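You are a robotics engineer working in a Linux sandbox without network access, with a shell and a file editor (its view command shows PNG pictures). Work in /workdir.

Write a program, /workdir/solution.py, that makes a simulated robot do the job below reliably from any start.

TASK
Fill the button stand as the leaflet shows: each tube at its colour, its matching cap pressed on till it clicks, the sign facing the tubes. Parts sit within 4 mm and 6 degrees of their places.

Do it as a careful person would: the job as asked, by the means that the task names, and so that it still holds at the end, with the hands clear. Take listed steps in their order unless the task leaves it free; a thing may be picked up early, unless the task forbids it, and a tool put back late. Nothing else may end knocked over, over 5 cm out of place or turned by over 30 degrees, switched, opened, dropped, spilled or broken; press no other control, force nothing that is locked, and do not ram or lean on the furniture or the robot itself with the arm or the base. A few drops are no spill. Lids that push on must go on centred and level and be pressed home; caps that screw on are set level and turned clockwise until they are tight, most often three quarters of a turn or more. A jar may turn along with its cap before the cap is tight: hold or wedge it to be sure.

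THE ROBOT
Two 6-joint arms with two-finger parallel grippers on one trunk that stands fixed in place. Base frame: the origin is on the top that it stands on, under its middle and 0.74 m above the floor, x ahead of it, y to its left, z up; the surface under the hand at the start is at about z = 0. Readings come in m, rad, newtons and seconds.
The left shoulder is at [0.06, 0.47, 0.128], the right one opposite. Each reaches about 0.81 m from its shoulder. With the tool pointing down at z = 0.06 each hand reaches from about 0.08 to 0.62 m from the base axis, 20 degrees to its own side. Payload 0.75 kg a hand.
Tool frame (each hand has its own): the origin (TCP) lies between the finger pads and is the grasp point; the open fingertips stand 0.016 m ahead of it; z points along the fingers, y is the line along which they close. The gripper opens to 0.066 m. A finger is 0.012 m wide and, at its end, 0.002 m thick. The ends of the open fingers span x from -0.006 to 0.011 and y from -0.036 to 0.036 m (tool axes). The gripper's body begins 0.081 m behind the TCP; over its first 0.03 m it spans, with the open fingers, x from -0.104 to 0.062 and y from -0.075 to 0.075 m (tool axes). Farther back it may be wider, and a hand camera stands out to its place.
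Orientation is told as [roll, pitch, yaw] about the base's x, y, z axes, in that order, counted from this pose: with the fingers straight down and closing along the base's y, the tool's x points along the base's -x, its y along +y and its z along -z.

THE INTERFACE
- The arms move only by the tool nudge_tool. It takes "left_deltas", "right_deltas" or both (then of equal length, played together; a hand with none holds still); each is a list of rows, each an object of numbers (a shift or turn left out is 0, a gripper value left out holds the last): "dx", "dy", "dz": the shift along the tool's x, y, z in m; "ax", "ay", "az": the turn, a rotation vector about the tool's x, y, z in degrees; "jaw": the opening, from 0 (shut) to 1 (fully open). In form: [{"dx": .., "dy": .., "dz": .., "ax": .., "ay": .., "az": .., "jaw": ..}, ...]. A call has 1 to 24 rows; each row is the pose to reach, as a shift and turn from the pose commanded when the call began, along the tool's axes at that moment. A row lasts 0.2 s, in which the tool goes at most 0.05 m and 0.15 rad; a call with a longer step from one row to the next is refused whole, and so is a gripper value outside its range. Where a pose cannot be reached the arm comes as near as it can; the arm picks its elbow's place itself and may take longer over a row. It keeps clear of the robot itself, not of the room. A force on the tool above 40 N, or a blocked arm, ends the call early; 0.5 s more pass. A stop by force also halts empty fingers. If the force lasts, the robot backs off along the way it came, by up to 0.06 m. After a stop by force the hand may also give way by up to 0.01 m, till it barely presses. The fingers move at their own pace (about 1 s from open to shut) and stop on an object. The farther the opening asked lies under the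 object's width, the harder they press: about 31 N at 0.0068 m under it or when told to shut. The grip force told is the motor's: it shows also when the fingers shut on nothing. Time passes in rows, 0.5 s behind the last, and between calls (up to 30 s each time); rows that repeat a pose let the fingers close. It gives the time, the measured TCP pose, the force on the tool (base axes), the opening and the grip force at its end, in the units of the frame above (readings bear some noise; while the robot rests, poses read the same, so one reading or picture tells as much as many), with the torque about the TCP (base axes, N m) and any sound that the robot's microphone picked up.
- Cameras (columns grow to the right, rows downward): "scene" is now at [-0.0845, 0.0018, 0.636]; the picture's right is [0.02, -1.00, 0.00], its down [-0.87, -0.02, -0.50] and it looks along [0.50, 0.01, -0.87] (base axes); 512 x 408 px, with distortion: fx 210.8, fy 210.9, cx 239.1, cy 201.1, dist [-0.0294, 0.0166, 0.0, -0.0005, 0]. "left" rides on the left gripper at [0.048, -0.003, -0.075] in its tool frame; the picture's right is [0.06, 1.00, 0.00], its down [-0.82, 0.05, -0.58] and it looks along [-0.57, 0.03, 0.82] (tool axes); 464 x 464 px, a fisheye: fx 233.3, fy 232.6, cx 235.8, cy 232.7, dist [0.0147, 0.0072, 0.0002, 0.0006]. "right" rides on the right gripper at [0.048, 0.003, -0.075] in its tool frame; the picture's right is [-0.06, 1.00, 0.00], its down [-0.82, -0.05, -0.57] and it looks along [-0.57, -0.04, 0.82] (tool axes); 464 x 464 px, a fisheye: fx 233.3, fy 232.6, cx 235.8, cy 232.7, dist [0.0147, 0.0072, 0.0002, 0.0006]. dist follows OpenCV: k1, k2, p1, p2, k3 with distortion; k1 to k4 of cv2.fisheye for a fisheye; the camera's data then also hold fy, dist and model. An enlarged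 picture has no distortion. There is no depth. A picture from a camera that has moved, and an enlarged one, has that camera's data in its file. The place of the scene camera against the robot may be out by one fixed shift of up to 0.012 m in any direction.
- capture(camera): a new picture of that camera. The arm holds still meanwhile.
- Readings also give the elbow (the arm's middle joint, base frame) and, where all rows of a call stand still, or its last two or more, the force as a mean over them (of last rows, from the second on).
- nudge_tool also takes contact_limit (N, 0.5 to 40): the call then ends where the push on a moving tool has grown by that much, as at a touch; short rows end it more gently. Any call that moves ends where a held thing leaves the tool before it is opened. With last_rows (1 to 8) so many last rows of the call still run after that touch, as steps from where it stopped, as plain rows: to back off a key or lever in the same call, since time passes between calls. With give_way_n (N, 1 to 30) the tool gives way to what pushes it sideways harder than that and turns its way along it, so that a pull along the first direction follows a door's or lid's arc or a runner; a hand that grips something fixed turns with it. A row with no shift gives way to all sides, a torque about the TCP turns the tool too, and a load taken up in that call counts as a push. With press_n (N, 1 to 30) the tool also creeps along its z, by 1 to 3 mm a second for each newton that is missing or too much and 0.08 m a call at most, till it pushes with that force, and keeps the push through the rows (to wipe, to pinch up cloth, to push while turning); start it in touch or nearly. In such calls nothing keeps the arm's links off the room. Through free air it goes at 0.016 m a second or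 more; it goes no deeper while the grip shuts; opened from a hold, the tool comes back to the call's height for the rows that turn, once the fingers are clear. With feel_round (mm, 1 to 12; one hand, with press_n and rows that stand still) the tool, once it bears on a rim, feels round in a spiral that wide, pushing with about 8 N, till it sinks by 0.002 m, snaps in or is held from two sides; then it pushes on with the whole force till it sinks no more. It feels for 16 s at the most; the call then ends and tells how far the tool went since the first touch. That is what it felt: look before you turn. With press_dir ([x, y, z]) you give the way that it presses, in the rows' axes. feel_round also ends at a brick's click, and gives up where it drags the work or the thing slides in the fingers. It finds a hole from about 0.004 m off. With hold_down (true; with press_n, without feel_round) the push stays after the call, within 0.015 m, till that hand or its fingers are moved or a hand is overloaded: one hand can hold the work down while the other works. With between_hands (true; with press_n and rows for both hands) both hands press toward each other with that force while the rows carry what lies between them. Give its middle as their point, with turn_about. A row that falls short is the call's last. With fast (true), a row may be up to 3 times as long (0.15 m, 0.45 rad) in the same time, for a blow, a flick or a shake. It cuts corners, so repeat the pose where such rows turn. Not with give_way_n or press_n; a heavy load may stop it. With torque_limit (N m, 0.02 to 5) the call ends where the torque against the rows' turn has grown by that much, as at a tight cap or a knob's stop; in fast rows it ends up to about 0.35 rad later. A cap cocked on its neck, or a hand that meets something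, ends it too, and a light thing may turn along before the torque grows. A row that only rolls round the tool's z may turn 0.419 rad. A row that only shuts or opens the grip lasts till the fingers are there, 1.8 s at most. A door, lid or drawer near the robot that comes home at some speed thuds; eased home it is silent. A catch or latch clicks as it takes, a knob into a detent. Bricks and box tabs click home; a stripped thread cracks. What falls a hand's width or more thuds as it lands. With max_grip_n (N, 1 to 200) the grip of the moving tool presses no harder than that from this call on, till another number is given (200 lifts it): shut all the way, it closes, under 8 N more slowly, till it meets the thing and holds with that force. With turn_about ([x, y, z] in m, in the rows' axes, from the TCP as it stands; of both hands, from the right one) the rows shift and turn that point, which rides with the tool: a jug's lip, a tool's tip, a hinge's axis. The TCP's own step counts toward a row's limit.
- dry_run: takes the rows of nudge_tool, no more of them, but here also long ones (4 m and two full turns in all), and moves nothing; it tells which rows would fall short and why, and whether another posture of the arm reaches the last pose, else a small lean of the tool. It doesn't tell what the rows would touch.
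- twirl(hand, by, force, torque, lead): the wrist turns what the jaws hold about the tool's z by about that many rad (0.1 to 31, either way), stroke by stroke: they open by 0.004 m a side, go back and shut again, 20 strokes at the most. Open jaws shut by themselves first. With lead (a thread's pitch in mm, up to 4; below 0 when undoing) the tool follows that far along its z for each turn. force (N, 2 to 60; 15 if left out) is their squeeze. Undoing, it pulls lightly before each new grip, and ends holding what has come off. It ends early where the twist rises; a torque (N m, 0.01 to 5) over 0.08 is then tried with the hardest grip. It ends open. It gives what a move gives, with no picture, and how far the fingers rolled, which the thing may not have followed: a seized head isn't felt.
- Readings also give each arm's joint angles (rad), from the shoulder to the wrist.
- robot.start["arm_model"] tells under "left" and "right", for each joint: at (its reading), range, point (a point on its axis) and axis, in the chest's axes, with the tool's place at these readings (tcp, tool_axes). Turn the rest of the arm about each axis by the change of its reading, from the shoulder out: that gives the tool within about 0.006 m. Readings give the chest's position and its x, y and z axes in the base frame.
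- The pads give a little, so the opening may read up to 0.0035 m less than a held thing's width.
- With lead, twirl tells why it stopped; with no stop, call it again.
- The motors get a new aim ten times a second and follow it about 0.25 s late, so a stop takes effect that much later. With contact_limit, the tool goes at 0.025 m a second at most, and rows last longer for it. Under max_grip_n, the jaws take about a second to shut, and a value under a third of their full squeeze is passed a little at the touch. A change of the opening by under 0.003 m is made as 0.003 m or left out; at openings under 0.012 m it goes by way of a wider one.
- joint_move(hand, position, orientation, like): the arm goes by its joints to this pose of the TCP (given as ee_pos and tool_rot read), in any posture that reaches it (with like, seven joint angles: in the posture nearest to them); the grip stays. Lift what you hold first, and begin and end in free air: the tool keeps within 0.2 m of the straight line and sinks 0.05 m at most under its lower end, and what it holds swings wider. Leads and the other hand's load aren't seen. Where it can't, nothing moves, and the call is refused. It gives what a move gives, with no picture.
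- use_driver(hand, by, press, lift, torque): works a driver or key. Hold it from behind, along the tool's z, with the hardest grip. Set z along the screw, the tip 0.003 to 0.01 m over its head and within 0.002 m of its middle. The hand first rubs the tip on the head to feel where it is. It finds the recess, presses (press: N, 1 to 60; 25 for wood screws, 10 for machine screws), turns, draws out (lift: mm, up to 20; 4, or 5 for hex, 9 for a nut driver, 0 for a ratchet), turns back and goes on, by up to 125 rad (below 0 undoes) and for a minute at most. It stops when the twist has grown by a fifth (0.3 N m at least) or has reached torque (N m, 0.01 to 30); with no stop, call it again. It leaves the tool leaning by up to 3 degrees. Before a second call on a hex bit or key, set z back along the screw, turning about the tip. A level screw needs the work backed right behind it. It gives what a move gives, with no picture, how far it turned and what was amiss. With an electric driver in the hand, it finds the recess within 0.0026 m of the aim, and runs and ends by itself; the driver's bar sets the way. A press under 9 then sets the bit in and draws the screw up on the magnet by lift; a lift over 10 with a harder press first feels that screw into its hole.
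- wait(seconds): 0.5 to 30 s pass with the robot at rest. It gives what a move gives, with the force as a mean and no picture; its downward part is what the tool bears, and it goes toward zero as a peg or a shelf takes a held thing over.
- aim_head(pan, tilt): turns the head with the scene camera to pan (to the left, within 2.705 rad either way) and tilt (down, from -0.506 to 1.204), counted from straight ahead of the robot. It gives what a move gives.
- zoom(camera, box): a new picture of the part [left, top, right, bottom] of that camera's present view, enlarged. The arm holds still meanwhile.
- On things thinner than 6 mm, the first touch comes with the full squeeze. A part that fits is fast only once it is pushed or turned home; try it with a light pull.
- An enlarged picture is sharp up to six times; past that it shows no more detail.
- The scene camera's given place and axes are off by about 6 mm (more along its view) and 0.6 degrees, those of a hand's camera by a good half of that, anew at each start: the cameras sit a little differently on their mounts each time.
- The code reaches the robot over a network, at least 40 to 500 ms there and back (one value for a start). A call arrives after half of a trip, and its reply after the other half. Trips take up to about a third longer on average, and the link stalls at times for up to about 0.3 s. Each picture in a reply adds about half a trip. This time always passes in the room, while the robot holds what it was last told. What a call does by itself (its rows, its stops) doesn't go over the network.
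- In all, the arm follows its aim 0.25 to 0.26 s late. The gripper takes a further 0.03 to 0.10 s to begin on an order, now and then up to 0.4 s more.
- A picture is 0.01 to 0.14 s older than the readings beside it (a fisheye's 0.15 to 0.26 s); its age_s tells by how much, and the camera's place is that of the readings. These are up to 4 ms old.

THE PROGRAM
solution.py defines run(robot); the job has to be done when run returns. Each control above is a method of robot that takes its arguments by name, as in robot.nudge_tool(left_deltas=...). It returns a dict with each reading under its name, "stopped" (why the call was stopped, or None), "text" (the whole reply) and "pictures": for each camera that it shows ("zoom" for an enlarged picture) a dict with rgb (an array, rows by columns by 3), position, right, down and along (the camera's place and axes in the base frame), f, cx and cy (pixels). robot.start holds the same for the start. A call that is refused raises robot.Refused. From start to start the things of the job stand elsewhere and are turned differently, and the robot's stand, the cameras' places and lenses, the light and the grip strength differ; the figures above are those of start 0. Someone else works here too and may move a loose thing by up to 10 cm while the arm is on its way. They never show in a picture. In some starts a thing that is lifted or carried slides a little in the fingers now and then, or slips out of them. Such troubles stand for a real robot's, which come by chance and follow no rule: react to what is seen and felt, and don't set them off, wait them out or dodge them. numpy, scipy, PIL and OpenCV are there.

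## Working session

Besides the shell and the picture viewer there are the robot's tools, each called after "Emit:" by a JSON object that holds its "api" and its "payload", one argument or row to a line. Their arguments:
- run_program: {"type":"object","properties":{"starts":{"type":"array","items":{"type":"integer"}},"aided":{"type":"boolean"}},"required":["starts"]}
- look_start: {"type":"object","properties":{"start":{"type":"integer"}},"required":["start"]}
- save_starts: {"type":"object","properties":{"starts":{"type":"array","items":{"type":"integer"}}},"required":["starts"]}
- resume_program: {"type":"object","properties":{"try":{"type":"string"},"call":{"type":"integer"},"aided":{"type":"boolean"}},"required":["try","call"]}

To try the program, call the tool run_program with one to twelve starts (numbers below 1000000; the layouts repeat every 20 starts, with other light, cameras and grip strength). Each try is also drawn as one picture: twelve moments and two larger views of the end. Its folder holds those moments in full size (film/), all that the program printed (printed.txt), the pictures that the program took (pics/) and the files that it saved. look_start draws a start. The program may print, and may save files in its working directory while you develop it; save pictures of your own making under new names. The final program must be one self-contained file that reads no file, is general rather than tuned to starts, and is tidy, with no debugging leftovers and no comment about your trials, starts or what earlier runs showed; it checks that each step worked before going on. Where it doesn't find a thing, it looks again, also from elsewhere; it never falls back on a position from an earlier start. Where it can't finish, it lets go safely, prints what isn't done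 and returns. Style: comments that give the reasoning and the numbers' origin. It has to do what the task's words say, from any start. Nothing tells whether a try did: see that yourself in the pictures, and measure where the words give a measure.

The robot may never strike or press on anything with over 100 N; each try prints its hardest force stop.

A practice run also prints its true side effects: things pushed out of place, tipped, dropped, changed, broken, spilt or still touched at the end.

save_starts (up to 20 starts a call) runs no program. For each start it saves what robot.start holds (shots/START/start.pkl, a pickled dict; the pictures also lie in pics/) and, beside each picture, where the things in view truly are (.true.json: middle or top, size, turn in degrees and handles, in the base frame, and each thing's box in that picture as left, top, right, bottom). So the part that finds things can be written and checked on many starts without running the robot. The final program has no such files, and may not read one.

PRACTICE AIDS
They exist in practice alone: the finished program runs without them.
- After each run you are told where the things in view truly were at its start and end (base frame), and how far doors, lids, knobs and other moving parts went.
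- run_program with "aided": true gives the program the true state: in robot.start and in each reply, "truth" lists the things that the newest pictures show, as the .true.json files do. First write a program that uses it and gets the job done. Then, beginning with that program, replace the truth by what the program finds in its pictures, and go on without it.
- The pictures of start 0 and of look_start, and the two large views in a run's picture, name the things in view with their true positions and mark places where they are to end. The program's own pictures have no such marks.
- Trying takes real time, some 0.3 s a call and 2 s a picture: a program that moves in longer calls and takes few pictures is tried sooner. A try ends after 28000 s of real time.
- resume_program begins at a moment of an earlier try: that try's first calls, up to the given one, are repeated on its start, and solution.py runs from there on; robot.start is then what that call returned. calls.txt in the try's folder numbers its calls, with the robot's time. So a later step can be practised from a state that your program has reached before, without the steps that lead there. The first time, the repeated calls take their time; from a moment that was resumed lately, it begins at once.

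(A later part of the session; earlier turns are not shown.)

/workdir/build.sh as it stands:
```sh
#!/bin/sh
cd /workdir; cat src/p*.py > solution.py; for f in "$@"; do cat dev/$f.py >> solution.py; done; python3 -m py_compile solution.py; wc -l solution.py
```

```bash
cd /workdir && cat src/p6_table.py src/p7_job.py | head -c 29000
```

```text
# ---------------------------------------------------------------- what lies where

# Places all over the part of the table that the hands reach, in random order; 3 mm is about a pixel from afar.
PLACES = np.random.default_rng(0).permutation(np.mgrid[-0.05:0.7:0.003, -0.55:0.55:0.003, 0:1].reshape(3, -1).T)


def places_near(point, radius):
    return PLACES[length((PLACES - point)[:, :2]) < radius]


def refine(pic, merit, T, cov):
    """The merit of the best pose near T, and that pose; cov holds in a level frame."""
    about = upright(T, T[2, 3])

    def merits(x):
        return merit(pic, inv(pic.T) @ nudged(T, x, about))

    x = search(merits, cov, 5, 150)
    return merits(x[None])[0], nudged(T, x, about)


def best_match(pic, merit, mask, seen_at, frames, cov, places=PLACES, tries=300):
    """Tries a thing in each of the frames at those places over which, at the height seen_at, the mask is set."""
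    places = places[pic.look_up(mask, pic.project(places + seen_at * Z), False)][:tries]
    if not len(places):
        return -np.inf, None
    T = (pose(places)[:, None] @ frames).reshape(-1, 4, 4)
    return best_of(refine(pic, merit, T[k], cov) for k in np.argsort(-merit(pic, inv(pic.T) @ T))[:4])


def best_of(finds):
    """The best of the pairs (merit, pose)."""
    return max(finds, key=lambda find: find[0])


class Table:
    """The things of the job and the obstacles, as the pictures last showed them."""

    def __init__(self, link):
        self.link, self.stand, self.leaflet, self.sign = link, Stand(), Leaflet(), Sign()
        self.tubes, self.caps = [Tube(c) for c in range(4)], [Cap(c) for c in range(4)]
        self.parts = [*self.tubes, *self.caps, self.sign]
        self.holder = []  # the sign's holder, as solids
        self.whole = self.correction = None  # the scene camera's newest whole picture, and the error of its pose
        self.aims = cycle([(0, 1.0), (0.2, 0.9), (-0.2, 1.1)])  # the head's pan and tilt; the first shows all in reach

    def solids(self, *without):
        things = [thing for thing in (self.stand, self.leaflet, *self.parts) if thing not in without]
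        return TRUNK + self.holder + [solid for thing in things if thing.T is not None for solid in thing.solids()]

    def place(self, part):
        """The pose in which the part is to end."""
        stand = self.stand
        if part is self.sign:
            return stand.T @ pose(stand.SLOT - part.SEAT * Z)
        foot = stand.hole(part.colour) - stand.HOLE_DEPTH * Z
        return stand.T @ pose(foot + (Tube.HEIGHT - Cap.SEAT) * Z if isinstance(part, Cap) else foot)

    def is_near_place(self, part):
        """Whether it is in its place, home or not: 12 mm is more than the errors, and less than a hole's radius."""
        return length((part.T - self.place(part) @ part.berths)[:, :3, 3]).min() < 0.012

    def survey(self, in_hand):
        """Finds everything with the scene camera. A part that doesn't show is left without a pose."""
        if self.correction is None:  # till the stand is found, each look is from another aim
            pan, tilt = next(self.aims)
            self.link.call("aim_head", pan=pan, tilt=tilt)
        self.whole = whole = self.link.capture("scene")
        if self.correction is None:
            self.find_stand(whole)
        whole.T = self.correction @ whole.T
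        self.follow_stand(whole)
        # The leaflet faces the robot, give or take 40 degrees; its foot is a step from white down to the table.
        foot = (whole.pale[:-3] > 1.1) & (whole.pale[:-3] > whole.pale[3:] + 0.12)
        merit, T = best_match(whole, self.leaflet.merit, foot, 0, turns_at(0, np.radians(np.arange(-130, -45, 3))),
                              doubts([25, 6, 0], [0, 0, 2]), PLACES[np.abs(PLACES[:, 1]) < 0.4])
        if merit > self.leaflet.least_merit:
            self.leaflet.T = T
        # The left and the right half of what the hands reach, with some overlap.
        pictures = [self.link.zoom("scene", whole, box_skin([0.05, y, 0], [0.58, y + 0.5, 0.05], 1))
                    for y in (-0.04, -0.46)]
        for part in self.parts:
            if part in in_hand:
                part.T = None
            elif not part.done:  # the tall sign may reach out of the enlarged pictures
                self.spot(part, [whole, *pictures] if part is self.sign else pictures)
        sign = self.sign
        if sign.T is not None and not sign.done:
            self.orient_sign(self.link.zoom("scene", whole, apply(sign.T, sign.SURROUND)))

    def rough_stand(self, whole):
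        """The stand's rough pose, from a search of the whole table, and an enlarged picture of it."""
        stand = self.stand
        _, T = best_match(whole, stand.merit, whole.labels == WOOD, stand.HEIGHT, turns_at(stand.HEIGHT, around(48)),
                          doubts([6, 6, 0], [0, 0, 3]))
        if T is None:
            raise Setback("the stand doesn't show")
        return T, self.link.zoom("scene", whole, apply(T, stand.SURROUND))

    def find_stand(self, whole):
        """The stand lies level and its size is known, so the first sight of it also corrects the camera's pose."""
        stand = self.stand
        T, close = self.rough_stand(whole)
        _, T = refine(close, stand.merit, T, doubts([3, 3, 8], [0, 0, 1.5]))
        marks = close.label_at(close.project(apply(T, stand.MARKS))).tolist()
        if sorted(marks) != [RED, YELLOW, GREEN, BLUE]:
            raise Setback("the stand's colour marks don't show")
        stand.colours = marks
        seen = stand.align([close], T, doubts([5, 5, 8], [0.6, 0.6, 2]))
        if seen is None:
            raise Setback("the stand doesn't show")
        stand.T = upright(seen, stand.HEIGHT)
        self.correction = stand.T @ inv(seen)

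    def follow_stand(self, whole):
        """Looks for the stand where it was, else anywhere; what is in it has moved along."""
        stand, cov = self.stand, doubts([4, 4, 0.5], [0, 0, 2])
        seen = stand.align([self.link.zoom("scene", whole, apply(stand.T, stand.SURROUND))], stand.T, cov)
        if seen is None:
            T, close = self.rough_stand(whole)
            seen = stand.align([close], T, cov)
        if seen is None:
            raise Setback("the stand doesn't show")
        T = upright(seen, stand.HEIGHT)
        for part in self.parts:
            if part.done:
                part.T = T @ inv(stand.T) @ part.T
        stand.T = T

    def levels(self, places):
        """Sorts places into those on the open table and those on the stand, each with its height."""
        on_stand = np.all(np.abs(apply(inv(self.stand.T), places)[:, :2]) < self.stand.HALF + 0.005, -1)
        on_table = ~on_stand
        if self.leaflet.T is not None:
            x, y, _ = apply(inv(self.leaflet.T), places).T
            on_table &= (np.abs(x) > self.leaflet.HALF + 0.03) | (y < -0.01)
        return (0, places[on_table]), (self.stand.HEIGHT, places[on_stand])

    def spot(self, part, pictures, places=PLACES):
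        """Seeks a part in the pictures: in its place, else upright at one of the places, else fallen."""
        cov = doubts([3, 3, 3], [1, 3, 0]) if part is self.sign else doubts([3, 3, 0], [0, 0, 0])
        berths = self.place(part) @ part.berths
        merit, T = best_of(refine(pic, part.far_merit, berth, cov) for pic in pictures for berth in berths)
        if merit < part.least_merit or length((T - berths)[:, :2, 3]).min() > 0.008:
            spot_upright = self.spot_sign if part is self.sign else self.spot_round
            merit, T = best_of(spot_upright(part, pic, places) for pic in pictures)
            if part is not self.sign and merit < part.sure_merit:
                fallen = [find for pic in pictures for find in self.spot_fallen(part, pic, places)]
                merit, T = best_of([(merit, T), *fallen])
        part.T = T if merit >= part.least_merit else None

    def spot_sign(self, sign, pic, places):
        """Seeks the sign in its holder, by the middle of its front or of its back."""
        (_, on_table), _ = self.levels(places)
        return best_of(best_match(pic, sign.far_merit, np.isin(pic.labels, face), 0.095,
                                  turns_at(sign.IN_HOLDER, around(36)), doubts([10, 10, 0], [0, 0, 6]), on_table)
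                       for face in ([BOARD], [SHADE, HOLLOW]))

    def spot_round(self, part, pic, places):
        """Seeks an upright tube or cap by the button on its top."""
        return best_of(best_match(pic, part.far_merit, pic.labels == part.colour, level + part.TOP,
                                  pose(level * Z)[None], doubts([3, 3, 0], [0, 0, 0]), some)
                       for level, some in self.levels(places))

    def spot_fallen(self, part, pic, places):
        """The best finds for each way and level that the part may have fallen to, clear of the other things.

        Its colour tells less now, so its outline has to show too.
        """
        for level, free in self.levels(places):
            for solid in self.solids(part):
                free = free[solid.distance(free + (level + 0.015) * Z) > 0.007]
            for rest in part.rests[1:]:
                merit, T = best_match(pic, part.merit, part.clues(pic), level + 0.018, raised(rest, level),
                                      part.doubt(rest[0], 3, 1), free, 1000)
                if T is not None and tumbles(T) == 1:  # it may lie either way round
                    both = nudged(T, np.outer(around(2), np.eye(6)[5]), pose(part.middle(T)))
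                    merit, T = best_of(refine(pic, part.merit, way, part.doubt(T, mm, 1))
                                       for way in both for mm in (3, 10))
                if (merit >= part.least_merit
                        and part.align([pic], T, part.doubt(T, 3, 2.5), share=part.FALLEN_SHARE) is not None):
                    yield merit, T

    def orient_sign(self, pic):
        """Fits the sign by its edges. Unless it is in the stand, it is upright in its holder (160 x 60 x 30 mm)."""
        sign = self.sign
        seen = sign.align([pic], sign.T, doubts([6, 10, 3], [1, 0.5, 4]))
        if self.is_near_place(sign):
            sign.T = sign.T if seen is None else seen
        else:
            sign.T = upright(sign.T if seen is None else seen, sign.IN_HOLDER)
            self.holder = [Solid(upright(sign.T, 0), (0.08, 0.03), 0.03)]


# ---------------------------------------------------------------- the job

class Job:
    """The steps of the work, in the order in which they follow on each other."""

    def __init__(self, robot):
        self.link = Link(robot)
        self.arms = [Arm(self.link, "left"), Arm(self.link, "right")]
        self.table = Table(self.link)

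    def run(self):
        """Puts in all parts, ends with both hands empty and clear, and tells what isn't done."""
        table = self.table
        for step in (table.tubes, table.caps, [table.sign]):  # the leaflet's order
            for part in step * 3:  # a part that is hemmed in may be free once its neighbours are gone
                if not part.done and (not isinstance(part, Cap) or table.tubes[part.colour].done):
                    self.finish(part)
        self.free_hands()
        for arm in self.arms:
            self.attempt(arm.name + " arm", self.park, arm)
        left = [part.name for part in table.parts if not part.done]
        print("Not done: " + ", ".join(left) if left else "All tubes, caps and the sign are in place.")

    def attempt(self, subject, step, *arguments):
        """Runs a step. If it fails, that is told, and the hands' poses are marked as ones to avoid."""
        try:
            step(*arguments)
        except Setback as why:
            print(f"{subject}: {why}")
            for arm in self.arms:
                arm.mishaps.append(arm.tool)

    def finish(self, part):
        """A part may need several turns: one to stand it up, one to bring it within the other hand's reach."""
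        self.free_hands(but=part)
        for _ in range(5):
            if not part.done:
                self.attempt(part.name, self.work_on, part)

    def free_hands(self, but=None):
        """What wouldn't go in is set down on the table."""
        for arm in self.arms * 3:
            if arm.load not in (None, but):
                self.attempt(arm.load.name, self.set_down, arm, arm.load)

    def work_on(self, part):
        """Goes on with the part from wherever it is now: on the table, in a hand, or in its place but not home."""
        self.survey()
        for arm in self.arms:
            if arm.load is part:  # after a setback a new grip may do better, but the sign can't stand on the table
                return (self.deliver if isinstance(part, Sign) else self.set_down)(arm, part)
        if isinstance(part, Sign) and (part.T is None or self.table.is_near_place(part)):
            self.post_watcher(self.arms[0])
            if self.check_sign(self.arms[1]):
                return
        self.locate(part)
        in_place = self.table.is_near_place(part)
        if isinstance(part, Cap) and part.clicked:  # it is fast on its tube
            self.table.tubes[part.colour].done = in_place
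            if not in_place:
                raise Setback("it has left the stand along with its tube")
        _, arm, tool = self.best_grip(part, part.T)
        if arm is None:  # with 5 mm less reach and room to spare
            _, arm, tool = self.best_grip(part, part.T, 0.005)
        if arm is None:
            raise Setback("neither hand can get at it")
        self.park(self.other(arm))
        held = self.approach(arm, part, tool)
        if in_place and isinstance(part, RoundPart) and part.clicked and self.check(arm, part, part.T):
            return
        self.grasp(arm, part, held)
        if in_place and isinstance(part, Cap):
            return self.press_home(arm, part)
        arm.rise(part.RISE)
        self.deliver(arm, part)

    def survey(self):
        """Looks over the table with the hands out of the way. The first time, the arms are also calibrated."""
        for arm in self.arms:
            self.park(arm)
        self.table.survey([arm.load for arm in self.arms])
        if not all(arm.calibrated for arm in self.arms):
            self.calibrate(next(arm for arm in self.arms if not arm.calibrated))
            self.survey()

    def locate(self, part):
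        """Makes sure of the part's pose where the scene camera leaves it open."""
        if part.T is not None and tumbles(part.T):
            self.inspect(part)
        if part.T is None:
            self.seek(part)

    def seek(self, part):
        """Looks for a part that the scene camera doesn't show, with the hands' cameras from several places."""
        for x, y in ((0.3, 0.22), (0.3, -0.22), (0.45, 0.1), (0.45, -0.1),  # together they cover what the hands reach
                     (0.15, 0.15), (0.15, -0.15), (0.35, 0.42), (0.35, -0.42)):
            arm = self.arms[y < 0]
            try:
                self.park(self.other(arm))
                pic = self.vantage(arm, np.array([x, y, 0]), 0, 0.3)
                self.table.spot(part, [pic], places_near([x, y, 0], 0.18))
                if part.T is not None and tumbles(part.T):
                    self.inspect(part)
                elif part.T is not None:  # behind the fingers it is easily misjudged, so its edges have to fit too
                    part.T = part.align([pic], part.T, part.doubt(part.T, 6, 1), share=0.3)
            except Setback:
                continue
            if part.T is not None:
                return
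        raise Setback("no camera shows it")

    def inspect(self, part):
        """Takes a close, slanting look along a fallen part: from afar its two ends look alike."""
        headings = bearing(part.T[:3, 2]) + (around(2)[:, None] + [-0.6, 0, 0.6]).ravel()
        tools = np.array([pose(part.middle(part.T), attitude(heading, tilt)) @ pose(-back * Z)
                          for heading in headings for tilt in (0.35, 0.6) for back in (0.1, 0.14, 0.18)])
        costs = np.array([stance_costs(arm, tools, 0, OPEN, self.table.solids(), -0.01) for arm in self.arms])
        costs += 3 * length(tools[:, :3, 3] - part.middle(part.T)) - np.abs(tools[:, :3, 2] @ part.T[:3, 2])
        if np.isfinite(costs.min()):
            k, n = np.unravel_index(costs.argmin(), costs.shape)
            self.park(self.other(self.arms[k]))
            self.travel(self.arms[k], tools[n], OPEN)
            self.table.spot(part, [self.arms[k].look()], places_near(part.middle(part.T), 0.06))

    def other(self, arm):
        return self.arms[1 - self.arms.index(arm)]

    # ------------------------------------------------ getting about

    def travel(self, arm, goal, jaw=None):
        """Takes the hand and its load to the tool pose, clear of the things and of the other hand."""
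        skin = hand_skin(max(arm.value("opening"), jaw or 0))
        if arm.load is not None:
            skin = np.concatenate([skin, apply(arm.held, arm.load.skin())])
        solids = [TABLE, *self.table.solids(arm.load), *hand_solids(self.other(arm).tool)]
        if clearance(arm.tool[None], skin, solids)[0] < 0.003:
            arm.rise(0.045)
        arm.move(*find_way(arm, goal, skin, solids), jaw=jaw)

    def park(self, arm, heading=0, tilt=0):
        """Puts the hand high in front of its shoulder, out of the scene camera's way."""
        if arm.load is not None:
            tilt = max(0, chart(arm, arm.tool)[4])
        goal = unchart(arm, np.array([[-0.13 * np.sign(arm.shoulder[1]), 0.22, 0.34, heading, tilt]]))[0]
        if length((arm.tool - goal)[:3, 3]) > 0.04:
            self.travel(arm, goal, OPEN if arm.load is None else None)

    def vantage(self, arm, point, swing, tilt, jaw=None):
        """Brings the hand to where its camera looks down on the point from about 0.25 m."""
        way = bearing(point - arm.shoulder)
        tools = np.array([pose(point * [1, 1, 0] - back * radial(way) + height * Z, attitude(way + swing, tilt))
                          for back in np.arange(0.03, 0.25, 0.03) for height in (0.2, 0.24)])
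        able = (arm.slack(tools) > 0.015) & (clearance(tools, hand_skin(OPEN), self.table.solids()) > 0.035)
        if not able.any():
            raise Setback(f"the {arm.name} hand has nowhere to look from")
        self.travel(arm, tools[able.argmax()], jaw)
        return arm.look()

    def calibrate(self, arm):
        """Finds the camera's place on the hand, then the arm's errors from sights of the stand in several poses."""
        stand, fingers_found = self.table.stand, False
        for swing, tilt in ((0, 0.1), (0.7, 0.3), (-0.6, 0.2)):
            pic = self.vantage(arm, stand.T[:3, 3], swing, tilt, OPEN)
            fingers_found = fingers_found or arm.find_fingers(pic)
            if fingers_found or swing < 0:
                arm.find_itself(pic, stand)
        arm.calibrated = True

    # ------------------------------------------------ taking things

    def placings(self, arm, part, grips, give=0):
        """For each grip, the cost and the tool pose of putting the part in its place with this arm."""
        table = self.table
        solids = table.solids(part, table.tubes[part.colour]) if isinstance(part, Cap) else table.solids(part)
        costs, tools = best_stances(arm, part, table.place(part), grips, part.ENTRY, part.WIDTH + 0.01, solids, give)
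        if isinstance(part, Sign):  # the hand needs room to tip the board either way
            slack = np.min([arm.slack(raised(tools, part.SEAT) @ pose(axes=turn(Y, tip))) for tip in (-0.2, 0.2)], 0)
            costs = costs + np.minimum(strain(slack + 0.01, 0.025), 2)
        return costs, tools

    def takeovers(self, taker, sign, holds):
        """For each way that one hand may hold the sign, the cost and the grip by which the other best takes over.

        The passing itself costs 1.2, a little more than putting the sign in at the very end of an arm's reach.
        """
        grips, costs = sign.grips(pose())
        costs = costs + self.placings(taker, sign, grips)[0]
        best = np.argsort(costs)[:40]
        tools, skin = inv(grips[best]), hand_skin(sign.WIDTH + sign.GAPE)
        gaps = np.array([np.min([clearance(raised(tools, h), skin, hand_solids(inv(held)))
                                 for h in (-sign.RISE, 0, sign.RISE)], 0) for held in holds])
        total = costs[best] + 2 * strain(gaps - 0.012, 0.035)
        return 1.2 + total.min(1), grips[best][total.argmin(1)]

    def best_grip(self, part, T, give=0):
        """The cost, arm and tool pose of taking the part at T, best so that this arm can also put it in.

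        Else it has to be passed on: the sign from hand to hand, a tube or a cap by way of the table.
        """
        grips, costs = part.grips(T)
        options, solids = [(np.inf, None, None)], self.table.solids(part)
        for arm in self.arms:
            picks, tools = best_stances(arm, part, T, grips, part.RISE, part.WIDTH + part.GAPE, solids, give)
            able = np.isfinite(picks)
            if able.any():
                total = (costs + picks)[able]
                if not tumbles(T):
                    passing = self.takeovers(self.other(arm), part, grips[able])[0] if isinstance(part, Sign) else 5
                    total += np.minimum(self.placings(arm, part, grips[able])[0], passing)
                options.append((total.min(), arm, tools[able][total.argmin()]))
        return min(options, key=lambda option: option[0])

    def approach(self, arm, part, tool):
        """Brings the open hand over the tool pose, and gives the part's pose in that frame: the grip to be taken."""
        self.travel(arm, raised(tool, part.RISE), part.WIDTH + part.GAPE)
        return inv(tool) @ part.T

    def grasp(self, arm, part, held):
        """Takes that grip on the part, as the hand's own camera now shows it.

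        The open fingers leave 11 mm or more on each side. The hand is aimed within 1.5 mm, so that they hardly
        shift the part as they close, and they don't close if it is over 6 mm off.
        """
        expected, doubt = part.T, 12 if tumbles(part.T) else 6  # in mm; a slanting look tells the place less well
        cov = part.doubt(expected, doubt, 2.5)
        for _ in range(4):
            seen = part.align([arm.look()], expected, cov)
            if seen is None and isinstance(part, Sign):  # edge on over its wooden holder it may not stand out
                seen = part.align([self.scene_view(expected)], expected, cov)
            if seen is None or length((seen - expected)[:3, 3]) > 0.004 * doubt:
                raise Setback("it isn't where it was")
            part.T, tool = seen, seen @ inv(held)
            if length((arm.tool - tool)[:2, 3]) < 0.0015:
                break
            arm.settle(raised(tool, part.RISE), PAD, 0.001)
        arm.lower(arm.tool[2, 3] - tool[2, 3], 6, 0.005, 0.003)
        # The fingers close only on what is between them: it may have been moved at the last moment.
        if isinstance(part, RoundPart) and not tumbles(part.T):
            seen = part.align([arm.look()], part.T, part.doubt(part.T, 2.5, 2))
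        if seen is None or np.any(np.abs(apply(inv(arm.tool) @ seen @ inv(held), PAD) - PAD) > 0.006):
            arm.rise(part.RISE)
            raise Setback("it isn't between the fingers")
        arm.held = inv(arm.tool) @ seen
        arm.jaws(0)
        if not part.least_opening < arm.value("opening") < part.WIDTH + 0.003:
            self.let_go(arm, part)
            raise Setback("the fingers didn't close on it")
        arm.load, part.T = part, None
        arm.square_load()

    def see_load(self, arm, pictures, sideways=1):
        """Measures how the load sits in the fingers, and tells whether that worked.

        It can slide and pivot only in the plane of the pads; sideways (mm) is the doubt across them.
        """
        part = arm.load
        pivots = np.outer(np.radians(part.PIVOTS), np.eye(6)[4])
        covs = [doubts([2.5 * leeway, sideways, 3 * leeway], np.multiply(part.SWAY, [1, leeway, 1]))
                for leeway in (1, 3)]  # as it was gripped, or after it has slid
        seen = part.surest(pictures, [part.align(pictures, arm.tool @ arm.held, cov, arm.tool @ pose(PAD), pivots)
                                      for cov in covs])
        if seen is not None:
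            arm.held = inv(arm.tool) @ seen
        return seen is not None

    def let_go(self, arm, part):
        """Opens as wide as the neighbours allow, for a cap can cling to a finger that has pressed it, and rises."""
        if arm.load is part and self.other(arm).load is not part:
            part.T = arm.tool @ arm.held
        arm.load = None
        widths = np.minimum(OPEN, max(part.WIDTH, arm.value("opening")) + part.GAPE * np.linspace(0.5, 1, 7))
        solids = self.table.solids(part)
        free = [width for width in widths if clearance(arm.tool[None], finger_skin(width), solids)[0] > 0.004]
        arm.jaws(max(free, default=widths[0]))
        arm.rise(part.RISE)

    # ------------------------------------------------ putting things in

    def deliver(self, arm, part):
        """Takes the load to its place, or passes it on if this hand can't put it in with the grip that it has."""
        costs, tools = self.placings(arm, part, arm.held[None], 0.005)
        if isinstance(part, Sign):
            takeover, grip = self.takeovers(self.other(arm), part, arm.held[None])
            if costs[0] > takeover[0]:
                arm = self.hand_over(arm, part, grip[0])
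            return self.put_sign(arm, part, self.table.place(part))
        if not (np.isfinite(costs[0]) and part.is_handy(arm.held)):
            return self.set_down(arm, part)
        self.travel(arm, raised(tools[0], part.ENTRY))
        (self.put_tube if isinstance(part, Tube) else self.put_cap)(arm, part, tools[0] @ arm.held)

    def sight(self, arm, needed=True):
        """Measures where the load is against the stand.

        For a tube or a cap the hand's own picture tells that. The sign hides its slot from there, so it is watched
        by the scene camera and the free hand, which look across each other.
        """
        if isinstance(arm.load, Sign):
            arm.find_itself(arm.look(), self.table.stand, needed=False)
            if not self.see_load(arm, self.outside_views(arm, arm.tool @ arm.held), 1.5) and needed:
                raise Setback("no camera shows its face")
            return arm.square_load()
        pic = arm.look()
        arm.find_itself(pic, self.table.stand, needed)
        self.see_load(arm, [pic])
        return pic

    def scene_view(self, T):
        """The scene camera's enlarged picture of the sign at T."""
        return self.link.zoom("scene", self.table.whole, apply(T, Sign.SURROUND))

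    def outside_views(self, arm, T):
        return [self.scene_view(T), self.other(arm).zoom(apply(T, Sign.SURROUND))]

    def hover(self, arm, T, point=np.zeros(3), tolerance=0.0009):
        """Brings the load to the pose T, till the camera shows its point right over where that belongs.

        The tolerance is under half of a tube's play in its hole; the rest is for the drift on the way down.
        """
        for _ in range(4):
            arm.settle(T @ inv(arm.held), apply(arm.held, point), 0.0007)
            self.sight(arm, needed=False)
            if length((apply(arm.tool @ arm.held, point) - apply(T, point))[:2]) < tolerance:
                break

    def height_over(self, arm, T, point=np.zeros(3)):
        return (apply(arm.tool @ arm.held, point) - apply(T, point))[2]

    def put_tube(self, arm, tube, place):
        """Aims from 10 mm over the hole and goes down till the tube bears. On the rim it would stand 26 mm high.

        The move aims 12 mm too deep, since the soft arm has to bend that much to feel the bottom.
        """
        for _ in range(3):
            self.sight(arm)
            self.hover(arm, raised(place, tube.SEAT + 0.01))
            arm.lower(self.height_over(arm, place) + 0.012, 8)
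            if self.height_over(arm, place) < 0.008:
                self.let_go(arm, tube)
                if not self.check(arm, tube, place):
                    raise Setback("it isn't seen in its hole")
                return
            print(f"{tube.name}: it met the hole's rim")
            arm.rise(0.03)
        raise Setback("it doesn't go into its hole")

    def check(self, arm, part, near):
        """A part counts as done once the hand, which has let go of it, sees its top where that belongs.

        A tube that is all the way down its hole stands flat on the bottom, within the 2 mm of play that it has.
        """
        pic, place, stand = arm.look(), self.table.place(part), self.table.stand
        arm.find_itself(pic, stand, needed=False)
        seen = part.align([pic], upr
```

```bash
cd /workdir && sed -n '/def check(self, arm, part, near)/,$p' src/p7_job.py
```

```text
    def check(self, arm, part, near):
        """A part counts as done once the hand, which has let go of it, sees its top where that belongs.

        A tube that is all the way down its hole stands flat on the bottom, within the 2 mm of play that it has.
        """
        pic, place, stand = arm.look(), self.table.place(part), self.table.stand
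        arm.find_itself(pic, stand, needed=False)
        seen = part.align([pic], upright(near, place[2, 3]), doubts([2.5, 2.5, 2.5], [0.5, 0.5, 0]))
        if seen is not None:
            off = apply(seen, part.pivot) - apply(place, part.pivot)
            part.T, part.done = seen, length(off[:2]) < 0.006 and abs(off[2]) < 0.005
        if part.done:
            stand.filled[part.colour] = apply(inv(stand.T) @ place, part.pivot)[2]
        return part.done

    def put_cap(self, arm, cap, place):
        """Aims at the tube's mouth as it is seen, for the tube has play in its hole, and comes down gently.

        A cap that bears less than half of its seat above its place is round the tube, and can be pressed home.
        """
        tube = self.table.tubes[cap.colour]
        for _ in range(2):
            seen = tube.align([self.sight(arm)], self.table.place(tube), doubts([2, 2, 0.7], [1, 1, 0]))
            if seen is None:
                raise Setback("its tube doesn't show")
            aim = pose([*apply(seen, tube.HEIGHT * Z)[:2], place[2, 3]], place[:3, :3])
            self.hover(arm, raised(aim, cap.SEAT + 0.009))
            clicks = self.link.clicks
            arm.lower(self.height_over(arm, aim) + 0.012, 4)
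            cap.clicked = self.link.clicks > clicks
            if cap.clicked or self.height_over(arm, aim) < 0.007:
                return self.press_home(arm, cap)
            print(f"{cap.name}: it met the tube's rim")
            arm.rise(cap.ENTRY - self.height_over(arm, aim))
        raise Setback("it doesn't go onto its tube")

    def press_home(self, arm, cap):
        """Presses the cap down, harder each time, till it clicks. A stop on force also takes the push off again.

        The forces are from the low end of what push fits take, since the arm presses harder than it is told.
        """
        clicks = self.link.clicks
        for force in (8, 12, 16):
            if not cap.clicked:
                arm.lower(0.06, force)
                cap.clicked = self.link.clicks > clicks
        self.let_go(arm, cap)
        if not cap.clicked:
            raise Setback("it didn't click")
        if not self.check(arm, cap, cap.T):
            raise Setback("it isn't seen on its tube")

    def free_spot(self, arm, part):
        """A pose on the table in which the hand can leave its load.

        It is as upright as the grip allows and easy to take up again, best for the arm that is to put it in.
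        """
        solids, grips = self.table.solids(part), part.grips(pose())[0]
        taker = min(self.arms, key=lambda taker: self.placings(taker, part, grips)[0].min() + (taker is not arm))
        spots = pose([[x, y, 0] for x in np.arange(0.12, 0.5, 0.035) for y in np.arange(-0.35, 0.36, 0.035)])
        farthest = np.max([length(spots[:, :2, 3] - a.shoulder[:2]) for a in (arm, taker)], 0)
        crowding = 3 * strain(clearance(spots, part.skin(), solids) - 0.01, 0.06) + 10 * np.maximum(0, farthest - 0.5)
        for rest in part.rests:
            options = []
            for k in np.argsort(crowding)[:40]:
                tools = (spots[k] @ rest[:, None] @ part.turns @ inv(arm.held)).reshape(-1, 4, 4)
                costs = crowding[k] + stance_costs(arm, tools, part.RISE, part.WIDTH + 0.01, solids, 0)
                options.append((costs.min(), tools[costs.argmin()] @ arm.held))
            options = sorted((option for option in options if np.isfinite(option[0])), key=lambda option: option[0])
            for batch in (options[:8], options[8:20]):
                totals = [cost + self.best_grip(part, T)[0] for cost, T in batch]
                if np.isfinite(totals).any():
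                    return batch[np.argmin(totals)][1]
        raise Setback("there is no spot to set it down")

    def set_down(self, arm, part):
        """Leaves the load on a free spot of the table, and lets go only once it bears there."""
        spot = self.free_spot(arm, part)
        self.travel(arm, raised(spot, part.RISE) @ inv(arm.held))
        self.see_load(arm, [arm.look()])
        arm.square_load()
        arm.settle(raised(spot, 0.015) @ inv(arm.held), PAD, 0.003)
        arm.lower(self.height_over(arm, spot) + 0.01, 4)
        self.let_go(arm, part)

    # ------------------------------------------------ the sign

    def hand_over(self, giver, sign, grip):
        """The sign can't stand on the table, so it goes from hand to hand in the air. Gives the arm that has it."""
        taker, solids = self.other(giver), self.table.solids(sign)
        spots = (pose([[x, y, z] for x in (0.22, 0.3, 0.38) for y in (-0.12, 0, 0.12) for z in (0.05, 0.14)])[:, None]
                 @ turns_at(0, around(16))).reshape(-1, 4, 4)
        costs = strain(clearance(spots, sign.skin(), solids) - 0.02, 0.03)
        for arm, held in ((giver, giver.held), (taker, grip)):
            costs += stance_costs(arm, spots @ inv(held), sign.RISE, sign.WIDTH + sign.GAPE, solids, -0.01)
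        if not np.isfinite(costs.min()):
            raise Setback("the hands have nowhere to meet")
        spot = spots[costs.argmin()]
        self.travel(giver, spot @ inv(giver.held))
        self.see_load(giver, [self.scene_view(spot)], 3)
        giver.square_load()
        giver.move(spot @ inv(giver.held), step=0.005)
        sign.T = giver.tool @ giver.held
        self.grasp(taker, sign, self.approach(taker, sign, sign.T @ inv(grip)))
        self.let_go(giver, sign)
        self.park(giver)
        return taker

    def post_watcher(self, arm):
        """Turns the parked hand toward the stand, and finds just where its camera is."""
        stand = self.table.stand
        self.park(arm, wrap(bearing(stand.T[:3, 3] - arm.shoulder - 0.22 * X) + 0.13 * np.sign(arm.shoulder[1])), 0.7)
        arm.look()
        arm.find_itself(arm.zoom(apply(stand.T, stand.SURROUND)), stand)

    def put_sign(self, arm, sign, place):
        """Puts the sign into its slot, one corner first.

        The slot leaves about a millimetre all round, and a level board that misses it jams. So one corner goes in
        well inside the slot's end, and swings against that end; from there the board sinks along its side.
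        """
        self.post_watcher(self.other(arm))
        self.travel(arm, raised(place, sign.ENTRY) @ inv(arm.held))
        self.sight(arm)
        mouth, first = raised(place, sign.SEAT), 1 if wrist_of(inv(arm.held))[0] > 0 else -1
        for side in (first, -first) * 2:  # a miss turns the board in the pads; the other corner turns the hand back
            if self.enter_corner(arm, sign, mouth, side):
                break
            arm.rise(0.02)
        else:
            raise Setback("its corner doesn't find the slot")
        arm.move(*self.guides(arm, (sign.tipped(mouth, side, 4, 0, -0.016), -3 * side),
                              (sign.tipped(mouth, side, 2, 0, -sign.SEAT), -5 * side)), step=0.002)
        self.sight(arm, needed=False)  # if it doesn't show now, the hand's own height tells how deep it has gone
        shallow, deep = np.sort(-apply(inv(mouth) @ arm.tool @ arm.held, sign.CORNERS)[:, 2])
        if deep < 0.01:
            raise Setback("its corner came out of the slot")
        if shallow < 0.005:  # jammed; it stands by itself, and a new grip undoes its turn in the pads
            self.work_into(arm, raised(arm.tool, 0.004))
        else:
            if shallow < 0.018:
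                arm.move(*self.guides(arm, (place, 0)), step=0.002)
                self.sight(arm, needed=False)
            # It drops the last bit. Pressed down or sideways, it would spring over and lean on the slot's wall.
            for _ in range(2):
                arm.move(raised(place, 0.002) @ inv(arm.held), step=0.002, contact_limit=5)
        self.let_go(arm, sign)
        self.park(arm)
        if not self.check_sign(arm):
            raise Setback("it isn't seen down in its slot")

    def enter_corner(self, arm, sign, mouth, side):
        """Brings the corner on that side into the slot and against its end. Tells whether it is in.

        Tipped by 11 degrees, the other corner stands 27 mm higher, well clear of the stand. The end counts as
        reached from 3 mm on; any farther off, the other corner would come down on the wood.
        """
        corner = side * sign.HALF * X
        self.hover(arm, sign.tipped(mouth, side, 11, 0.014, 0.005), corner, 0.001)
        # The corner weaves across the slot as it comes down (mm). Friction takes some 5 mm off each way.
        level = raised(arm.tool, -self.height_over(arm, mouth, corner))
        weave = ((0, 4), (6, 6), (-6, 8), (7, 9), (-5, 10), (0, 11))
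        arm.move(*[pose(0.001 * (across * mouth[:3, 1] - down * Z)) @ level for across, down in weave], step=0.002)
        for swings in range(4):
            self.sight(arm)
            x, _, z = apply(inv(mouth) @ arm.tool @ arm.held, corner)
            if z > -0.004 or side * x > sign.HALF - 0.003 or swings == 3:
                return z <= -0.004
            # Tipped by under 8 degrees, the board fits into the slot's length. At 7 the other corner is 17 mm higher.
            against = sign.tipped(mouth, side, 7, 0, np.clip(z, -0.013, -0.007))
            self.work_into(arm, *self.guides(arm, (against, -3 * side)))

    def guides(self, arm, *steps):
        """Tool poses that bring the sign to poses within its own plane: across that, the slot knows best.

        With each pose comes a further turn of the hand about the pads (degrees). The board slips in them as on a
        stiff hinge, and so stays pressed against the slot's end.
        """
        now, hinge = arm.tool @ arm.held, apply(inv(arm.held), PAD)
        return [now @ twist(untwist(inv(now) @ T) * [1, 0, 1, 0, 1, 0]) @ pose(hinge, turn(Y, np.radians(push)))
                @ pose(-hinge) @ inv(arm.held) for T, push in steps]

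    def work_into(self, arm, T):
        """Goes to the tool pose, and again while friction leaves it short in the plane of the pads."""
        for _ in range(4):
            arm.move(T, step=0.002)
            off = untwist(inv(T) @ arm.tool)
            if length(off[[0, 2]]) < 0.002 and abs(off[4]) < 0.02:
                break

    def check_sign(self, arm):
        """Both its lower corners have to be down; a corner that has missed the slot stands 26 mm higher."""
        sign = self.table.sign
        place = self.table.place(sign)
        pictures = self.outside_views(arm, place)
        seen = sign.surest(pictures, [sign.align(pictures, berth, doubts([3, 2, 2], [2, 2, 1]))
                                      for berth in place @ sign.berths])
        if seen is not None:
            sign.T, sign.done = seen, apply(inv(place) @ seen, sign.CORNERS)[:, 2].max() < 0.007
        return sign.done


def run(robot):
    Job(robot).run()
```

Emit:
{"api": "run_program", "payload": {
  "starts": [172,173,175],
  "aided": true
}}

```text
start 172: the program ran to its end; ended at 762 s after 370 calls; force stops 0; side effects: none; picture: runs/038_start172/film.png
truly, at the start (base frame, m): button stand middle [0.417, -0.079, 0.02], turned -80.0 degrees; red button tube middle [0.25, 0.268, 0.045], turned -164.0 degrees; yellow button tube middle [0.315, 0.251, 0.045], turned 75.0 degrees; green button tube middle [0.237, 0.051, 0.045], turned 110.0 degrees; blue button tube middle [0.22, 0.185, 0.045], turned 124.0 degrees; buttons sign middle [0.443, -0.347, 0.085], turned -88.0 degrees; red button cap middle [0.349, -0.293, 0.01], turned -135.0 degrees; yellow button cap middle [0.213, -0.208, 0.01], turned 41.0 degrees; green button cap middle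 [0.314, -0.37, 0.01], turned 32.0 degrees; blue button cap middle [0.167, -0.356, 0.01], turned -75.0 degrees; sign holder middle [0.443, -0.347, 0.015], turned -88.0 degrees; leaflet middle [0.655, -0.023, 0.133], turned -87.0 degrees; purple sieve middle [0.385, 0.458, 0.012], turned 35.0 degrees; orange sieve middle [0.26, 0.458, 0.012], turned -65.0 degrees
truly, at the end (base frame, m): button stand middle [0.417, -0.079, 0.02], turned -80.0 degrees; red button tube middle [0.391, 0.005, 0.059], turned -173.0 degrees; yellow button tube middle [0.4, -0.052, 0.059], turned 82.0 degrees; green button tube middle [0.41, -0.109, 0.059], turned 89.0 degrees; blue button tube middle [0.42, -0.166, 0.059], turned 104.0 degrees; buttons sign middle [0.454, -0.073, 0.094], turned -80.0 degrees; red button cap middle [0.391, 0.005, 0.1], turned -64.0 degrees; yellow button cap middle [0.4, -0.052, 0.1], turned 49.0 degrees; green button cap middle [0.41, -0.109, 0.1], turned 104.0 degrees; blue button cap middle [0.42, -0.166, 0.1], turned -51.0 degrees; orange sieve middle [0.26, 0.458, 0.012], turned -65.0 degrees; purple sieve middle [0.385, 0.458, 0.012], turned 35.0 degrees; catch pan middle [0.26, 0.588, 0.012], turned -90.0 degrees; sign holder middle [0.439, -0.347, 0.015], turned -88.0 degrees; green sieve middle [0.385, 0.588, 0.012], turned -15.0 degrees; bead funnel middle [0.495, 0.61, 0.035], turned -90.0 degrees
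All tubes, caps and the sign are in place.

start 173: the program ran to its end; ended at 755 s after 411 calls; force stops 0; side effects: none; picture: runs/038_start173/film.png
truly, at the start (base frame, m): button stand middle [0.211, 0.043, 0.02], turned -179.0 degrees; red button tube middle [0.126, 0.311, 0.045], turned 9.0 degrees; yellow button tube middle [0.431, 0.31, 0.045], turned -168.0 degrees; green button tube middle [0.229, 0.231, 0.045], turned 93.0 degrees; blue button tube middle [0.329, 0.345, 0.045], turned 99.0 degrees; buttons sign middle [0.484, -0.165, 0.085], turned -55.0 degrees; red button cap middle [0.164, -0.105, 0.01], turned -5.0 degrees; yellow button cap middle [0.235, -0.091, 0.01], turned 76.0 degrees; green button cap middle [0.306, -0.254, 0.01], turned -63.0 degrees; blue button cap middle [0.058, -0.197, 0.01], turned -36.0 degrees; sign holder middle [0.484, -0.165, 0.015], turned -55.0 degrees; leaflet middle [0.587, 0.222, 0.133], turned -94.0 degrees
truly, at the end (base frame, m): button stand middle [0.211, 0.043, 0.02], turned -179.0 degrees; red button tube middle [0.298, 0.057, 0.059], turned 21.0 degrees; yellow button tube middle [0.24, 0.055, 0.059], turned 121.0 degrees; green button tube middle [0.182, 0.056, 0.059], turned 108.0 degrees; blue button tube middle [0.123, 0.054, 0.059], turned 130.0 degrees; buttons sign middle [0.211, 0.006, 0.094], turned -179.0 degrees; red button cap middle [0.298, 0.057, 0.1], turned -2.0 degrees; yellow button cap middle [0.24, 0.055, 0.1], turned 109.0 degrees; green button cap middle [0.182, 0.056, 0.1], turned -24.0 degrees; blue button cap middle [0.123, 0.054, 0.1], turned -80.0 degrees; purple sieve middle [0.335, 0.608, 0.012], turned 35.0 degrees; orange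 sieve middle [0.21, 0.608, 0.012], turned -65.0 degrees; green sieve middle [0.335, 0.738, 0.012], turned -15.0 degrees; catch pan middle [0.21, 0.738, 0.012], turned -90.0 degrees; leaflet middle [0.587, 0.222, 0.133], turned -94.0 degrees; sign holder middle [0.483, -0.166, 0.015], turned -53.0 degrees
All tubes, caps and the sign are in place.

start 175: the program ran to its end; ended at 636 s after 331 calls; force stops 0; side effects: none; picture: runs/038_start175/film.png
truly, at the start (base frame, m): button stand middle [0.217, 0.08, 0.02], turned -4.0 degrees; red button tube middle [0.175, 0.351, 0.045], turned -177.0 degrees; yellow button tube middle [0.332, 0.395, 0.045], turned -79.0 degrees; green button tube middle [0.292, 0.192, 0.045], turned 8.0 degrees; blue button tube middle [0.355, 0.232, 0.045], turned 149.0 degrees; buttons sign middle [0.377, -0.11, 0.085], turned -88.0 degrees; red button cap middle [0.255, -0.134, 0.01], turned 91.0 degrees; yellow button cap middle [0.195, -0.065, 0.01], turned 177.0 degrees; green button cap middle [0.351, -0.261, 0.01], turned -24.0 degrees; blue button cap middle [0.167, -0.164, 0.01], turned 69.0 degrees; sign holder middle [0.377, -0.11, 0.015], turned -88.0 degrees; leaflet middle [0.533, 0.222, 0.133], turned -78.0 degrees
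truly, at the end (base frame, m): button stand middle [0.217, 0.08, 0.02], turned -4.0 degrees; red button tube middle [0.129, 0.074, 0.059], turned 150.0 degrees; yellow button tube middle [0.187, 0.07, 0.059], turned -94.0 degrees; green button tube middle [0.245, 0.066, 0.059], turned -11.0 degrees; blue button tube middle [0.302, 0.062, 0.059], turned 153.0 degrees; buttons sign middle [0.218, 0.118, 0.094], turned -4.0 degrees; red button cap middle [0.129, 0.074, 0.1], turned 119.0 degrees; yellow button cap middle [0.187, 0.07, 0.1], turned -138.0 degrees; green button cap middle [0.245, 0.066, 0.1], turned -87.0 degrees; blue button cap middle [0.302, 0.062, 0.1], turned 102.0 degrees; purple sieve middle [0.335, 0.608, 0.012], turned 35.0 degrees; orange sieve middle [0.21, 0.608, 0.012], turned -65.0 degrees; leaflet middle [0.533, 0.222, 0.133], turned -78.0 degrees; green sieve middle [0.335, 0.738, 0.012], turned -15.0 degrees; catch pan middle [0.21, 0.738, 0.012], turned -90.0 degrees; bead funnel middle [0.445, 0.76, 0.035], turned -90.0 degrees
All tubes, caps and the sign are in place.
```

```bash
cd /workdir && ./build.sh && awk 'length>120' solution.py; grep -n -i -E "debug|truth|trial|start [0-9]|layout|pickle|open\(|imwrite|TODO|earlier run" solution.py; python3 -m pyflakes solution.py 2>&1 | head; cp solution.py old/final_v2.py; cp -r src old/src_k; cat dev/ue.py
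```

```text
2020 solution.py
python3.13: No module named pyflakes
# errors of unaided tries from the told end positions (mm): start sx sy yaw | 4 tubes x y | sign x y yaw
import sys, numpy as np
for l in sys.stdin:
    v=[float(x) for x in l.split()]
    if not v: continue
    n,sx,sy,a=v[:4]; c,s=np.cos(np.radians(a)),np.sin(np.radians(a)); R=np.array([[c,-s],[s,c]])
    P=(np.reshape(v[4:14],(5,2))-[sx,sy])@R
    W=np.array([[-87,-12],[-29,-12],[29,-12],[87,-12],[0,38]])
    e=np.linalg.norm(P-W,axis=1)
    print(int(n),'tubes',e[:4].round(1),'sign',e[4].round(1),'turn',(v[14]-a+180)%360-180)
```

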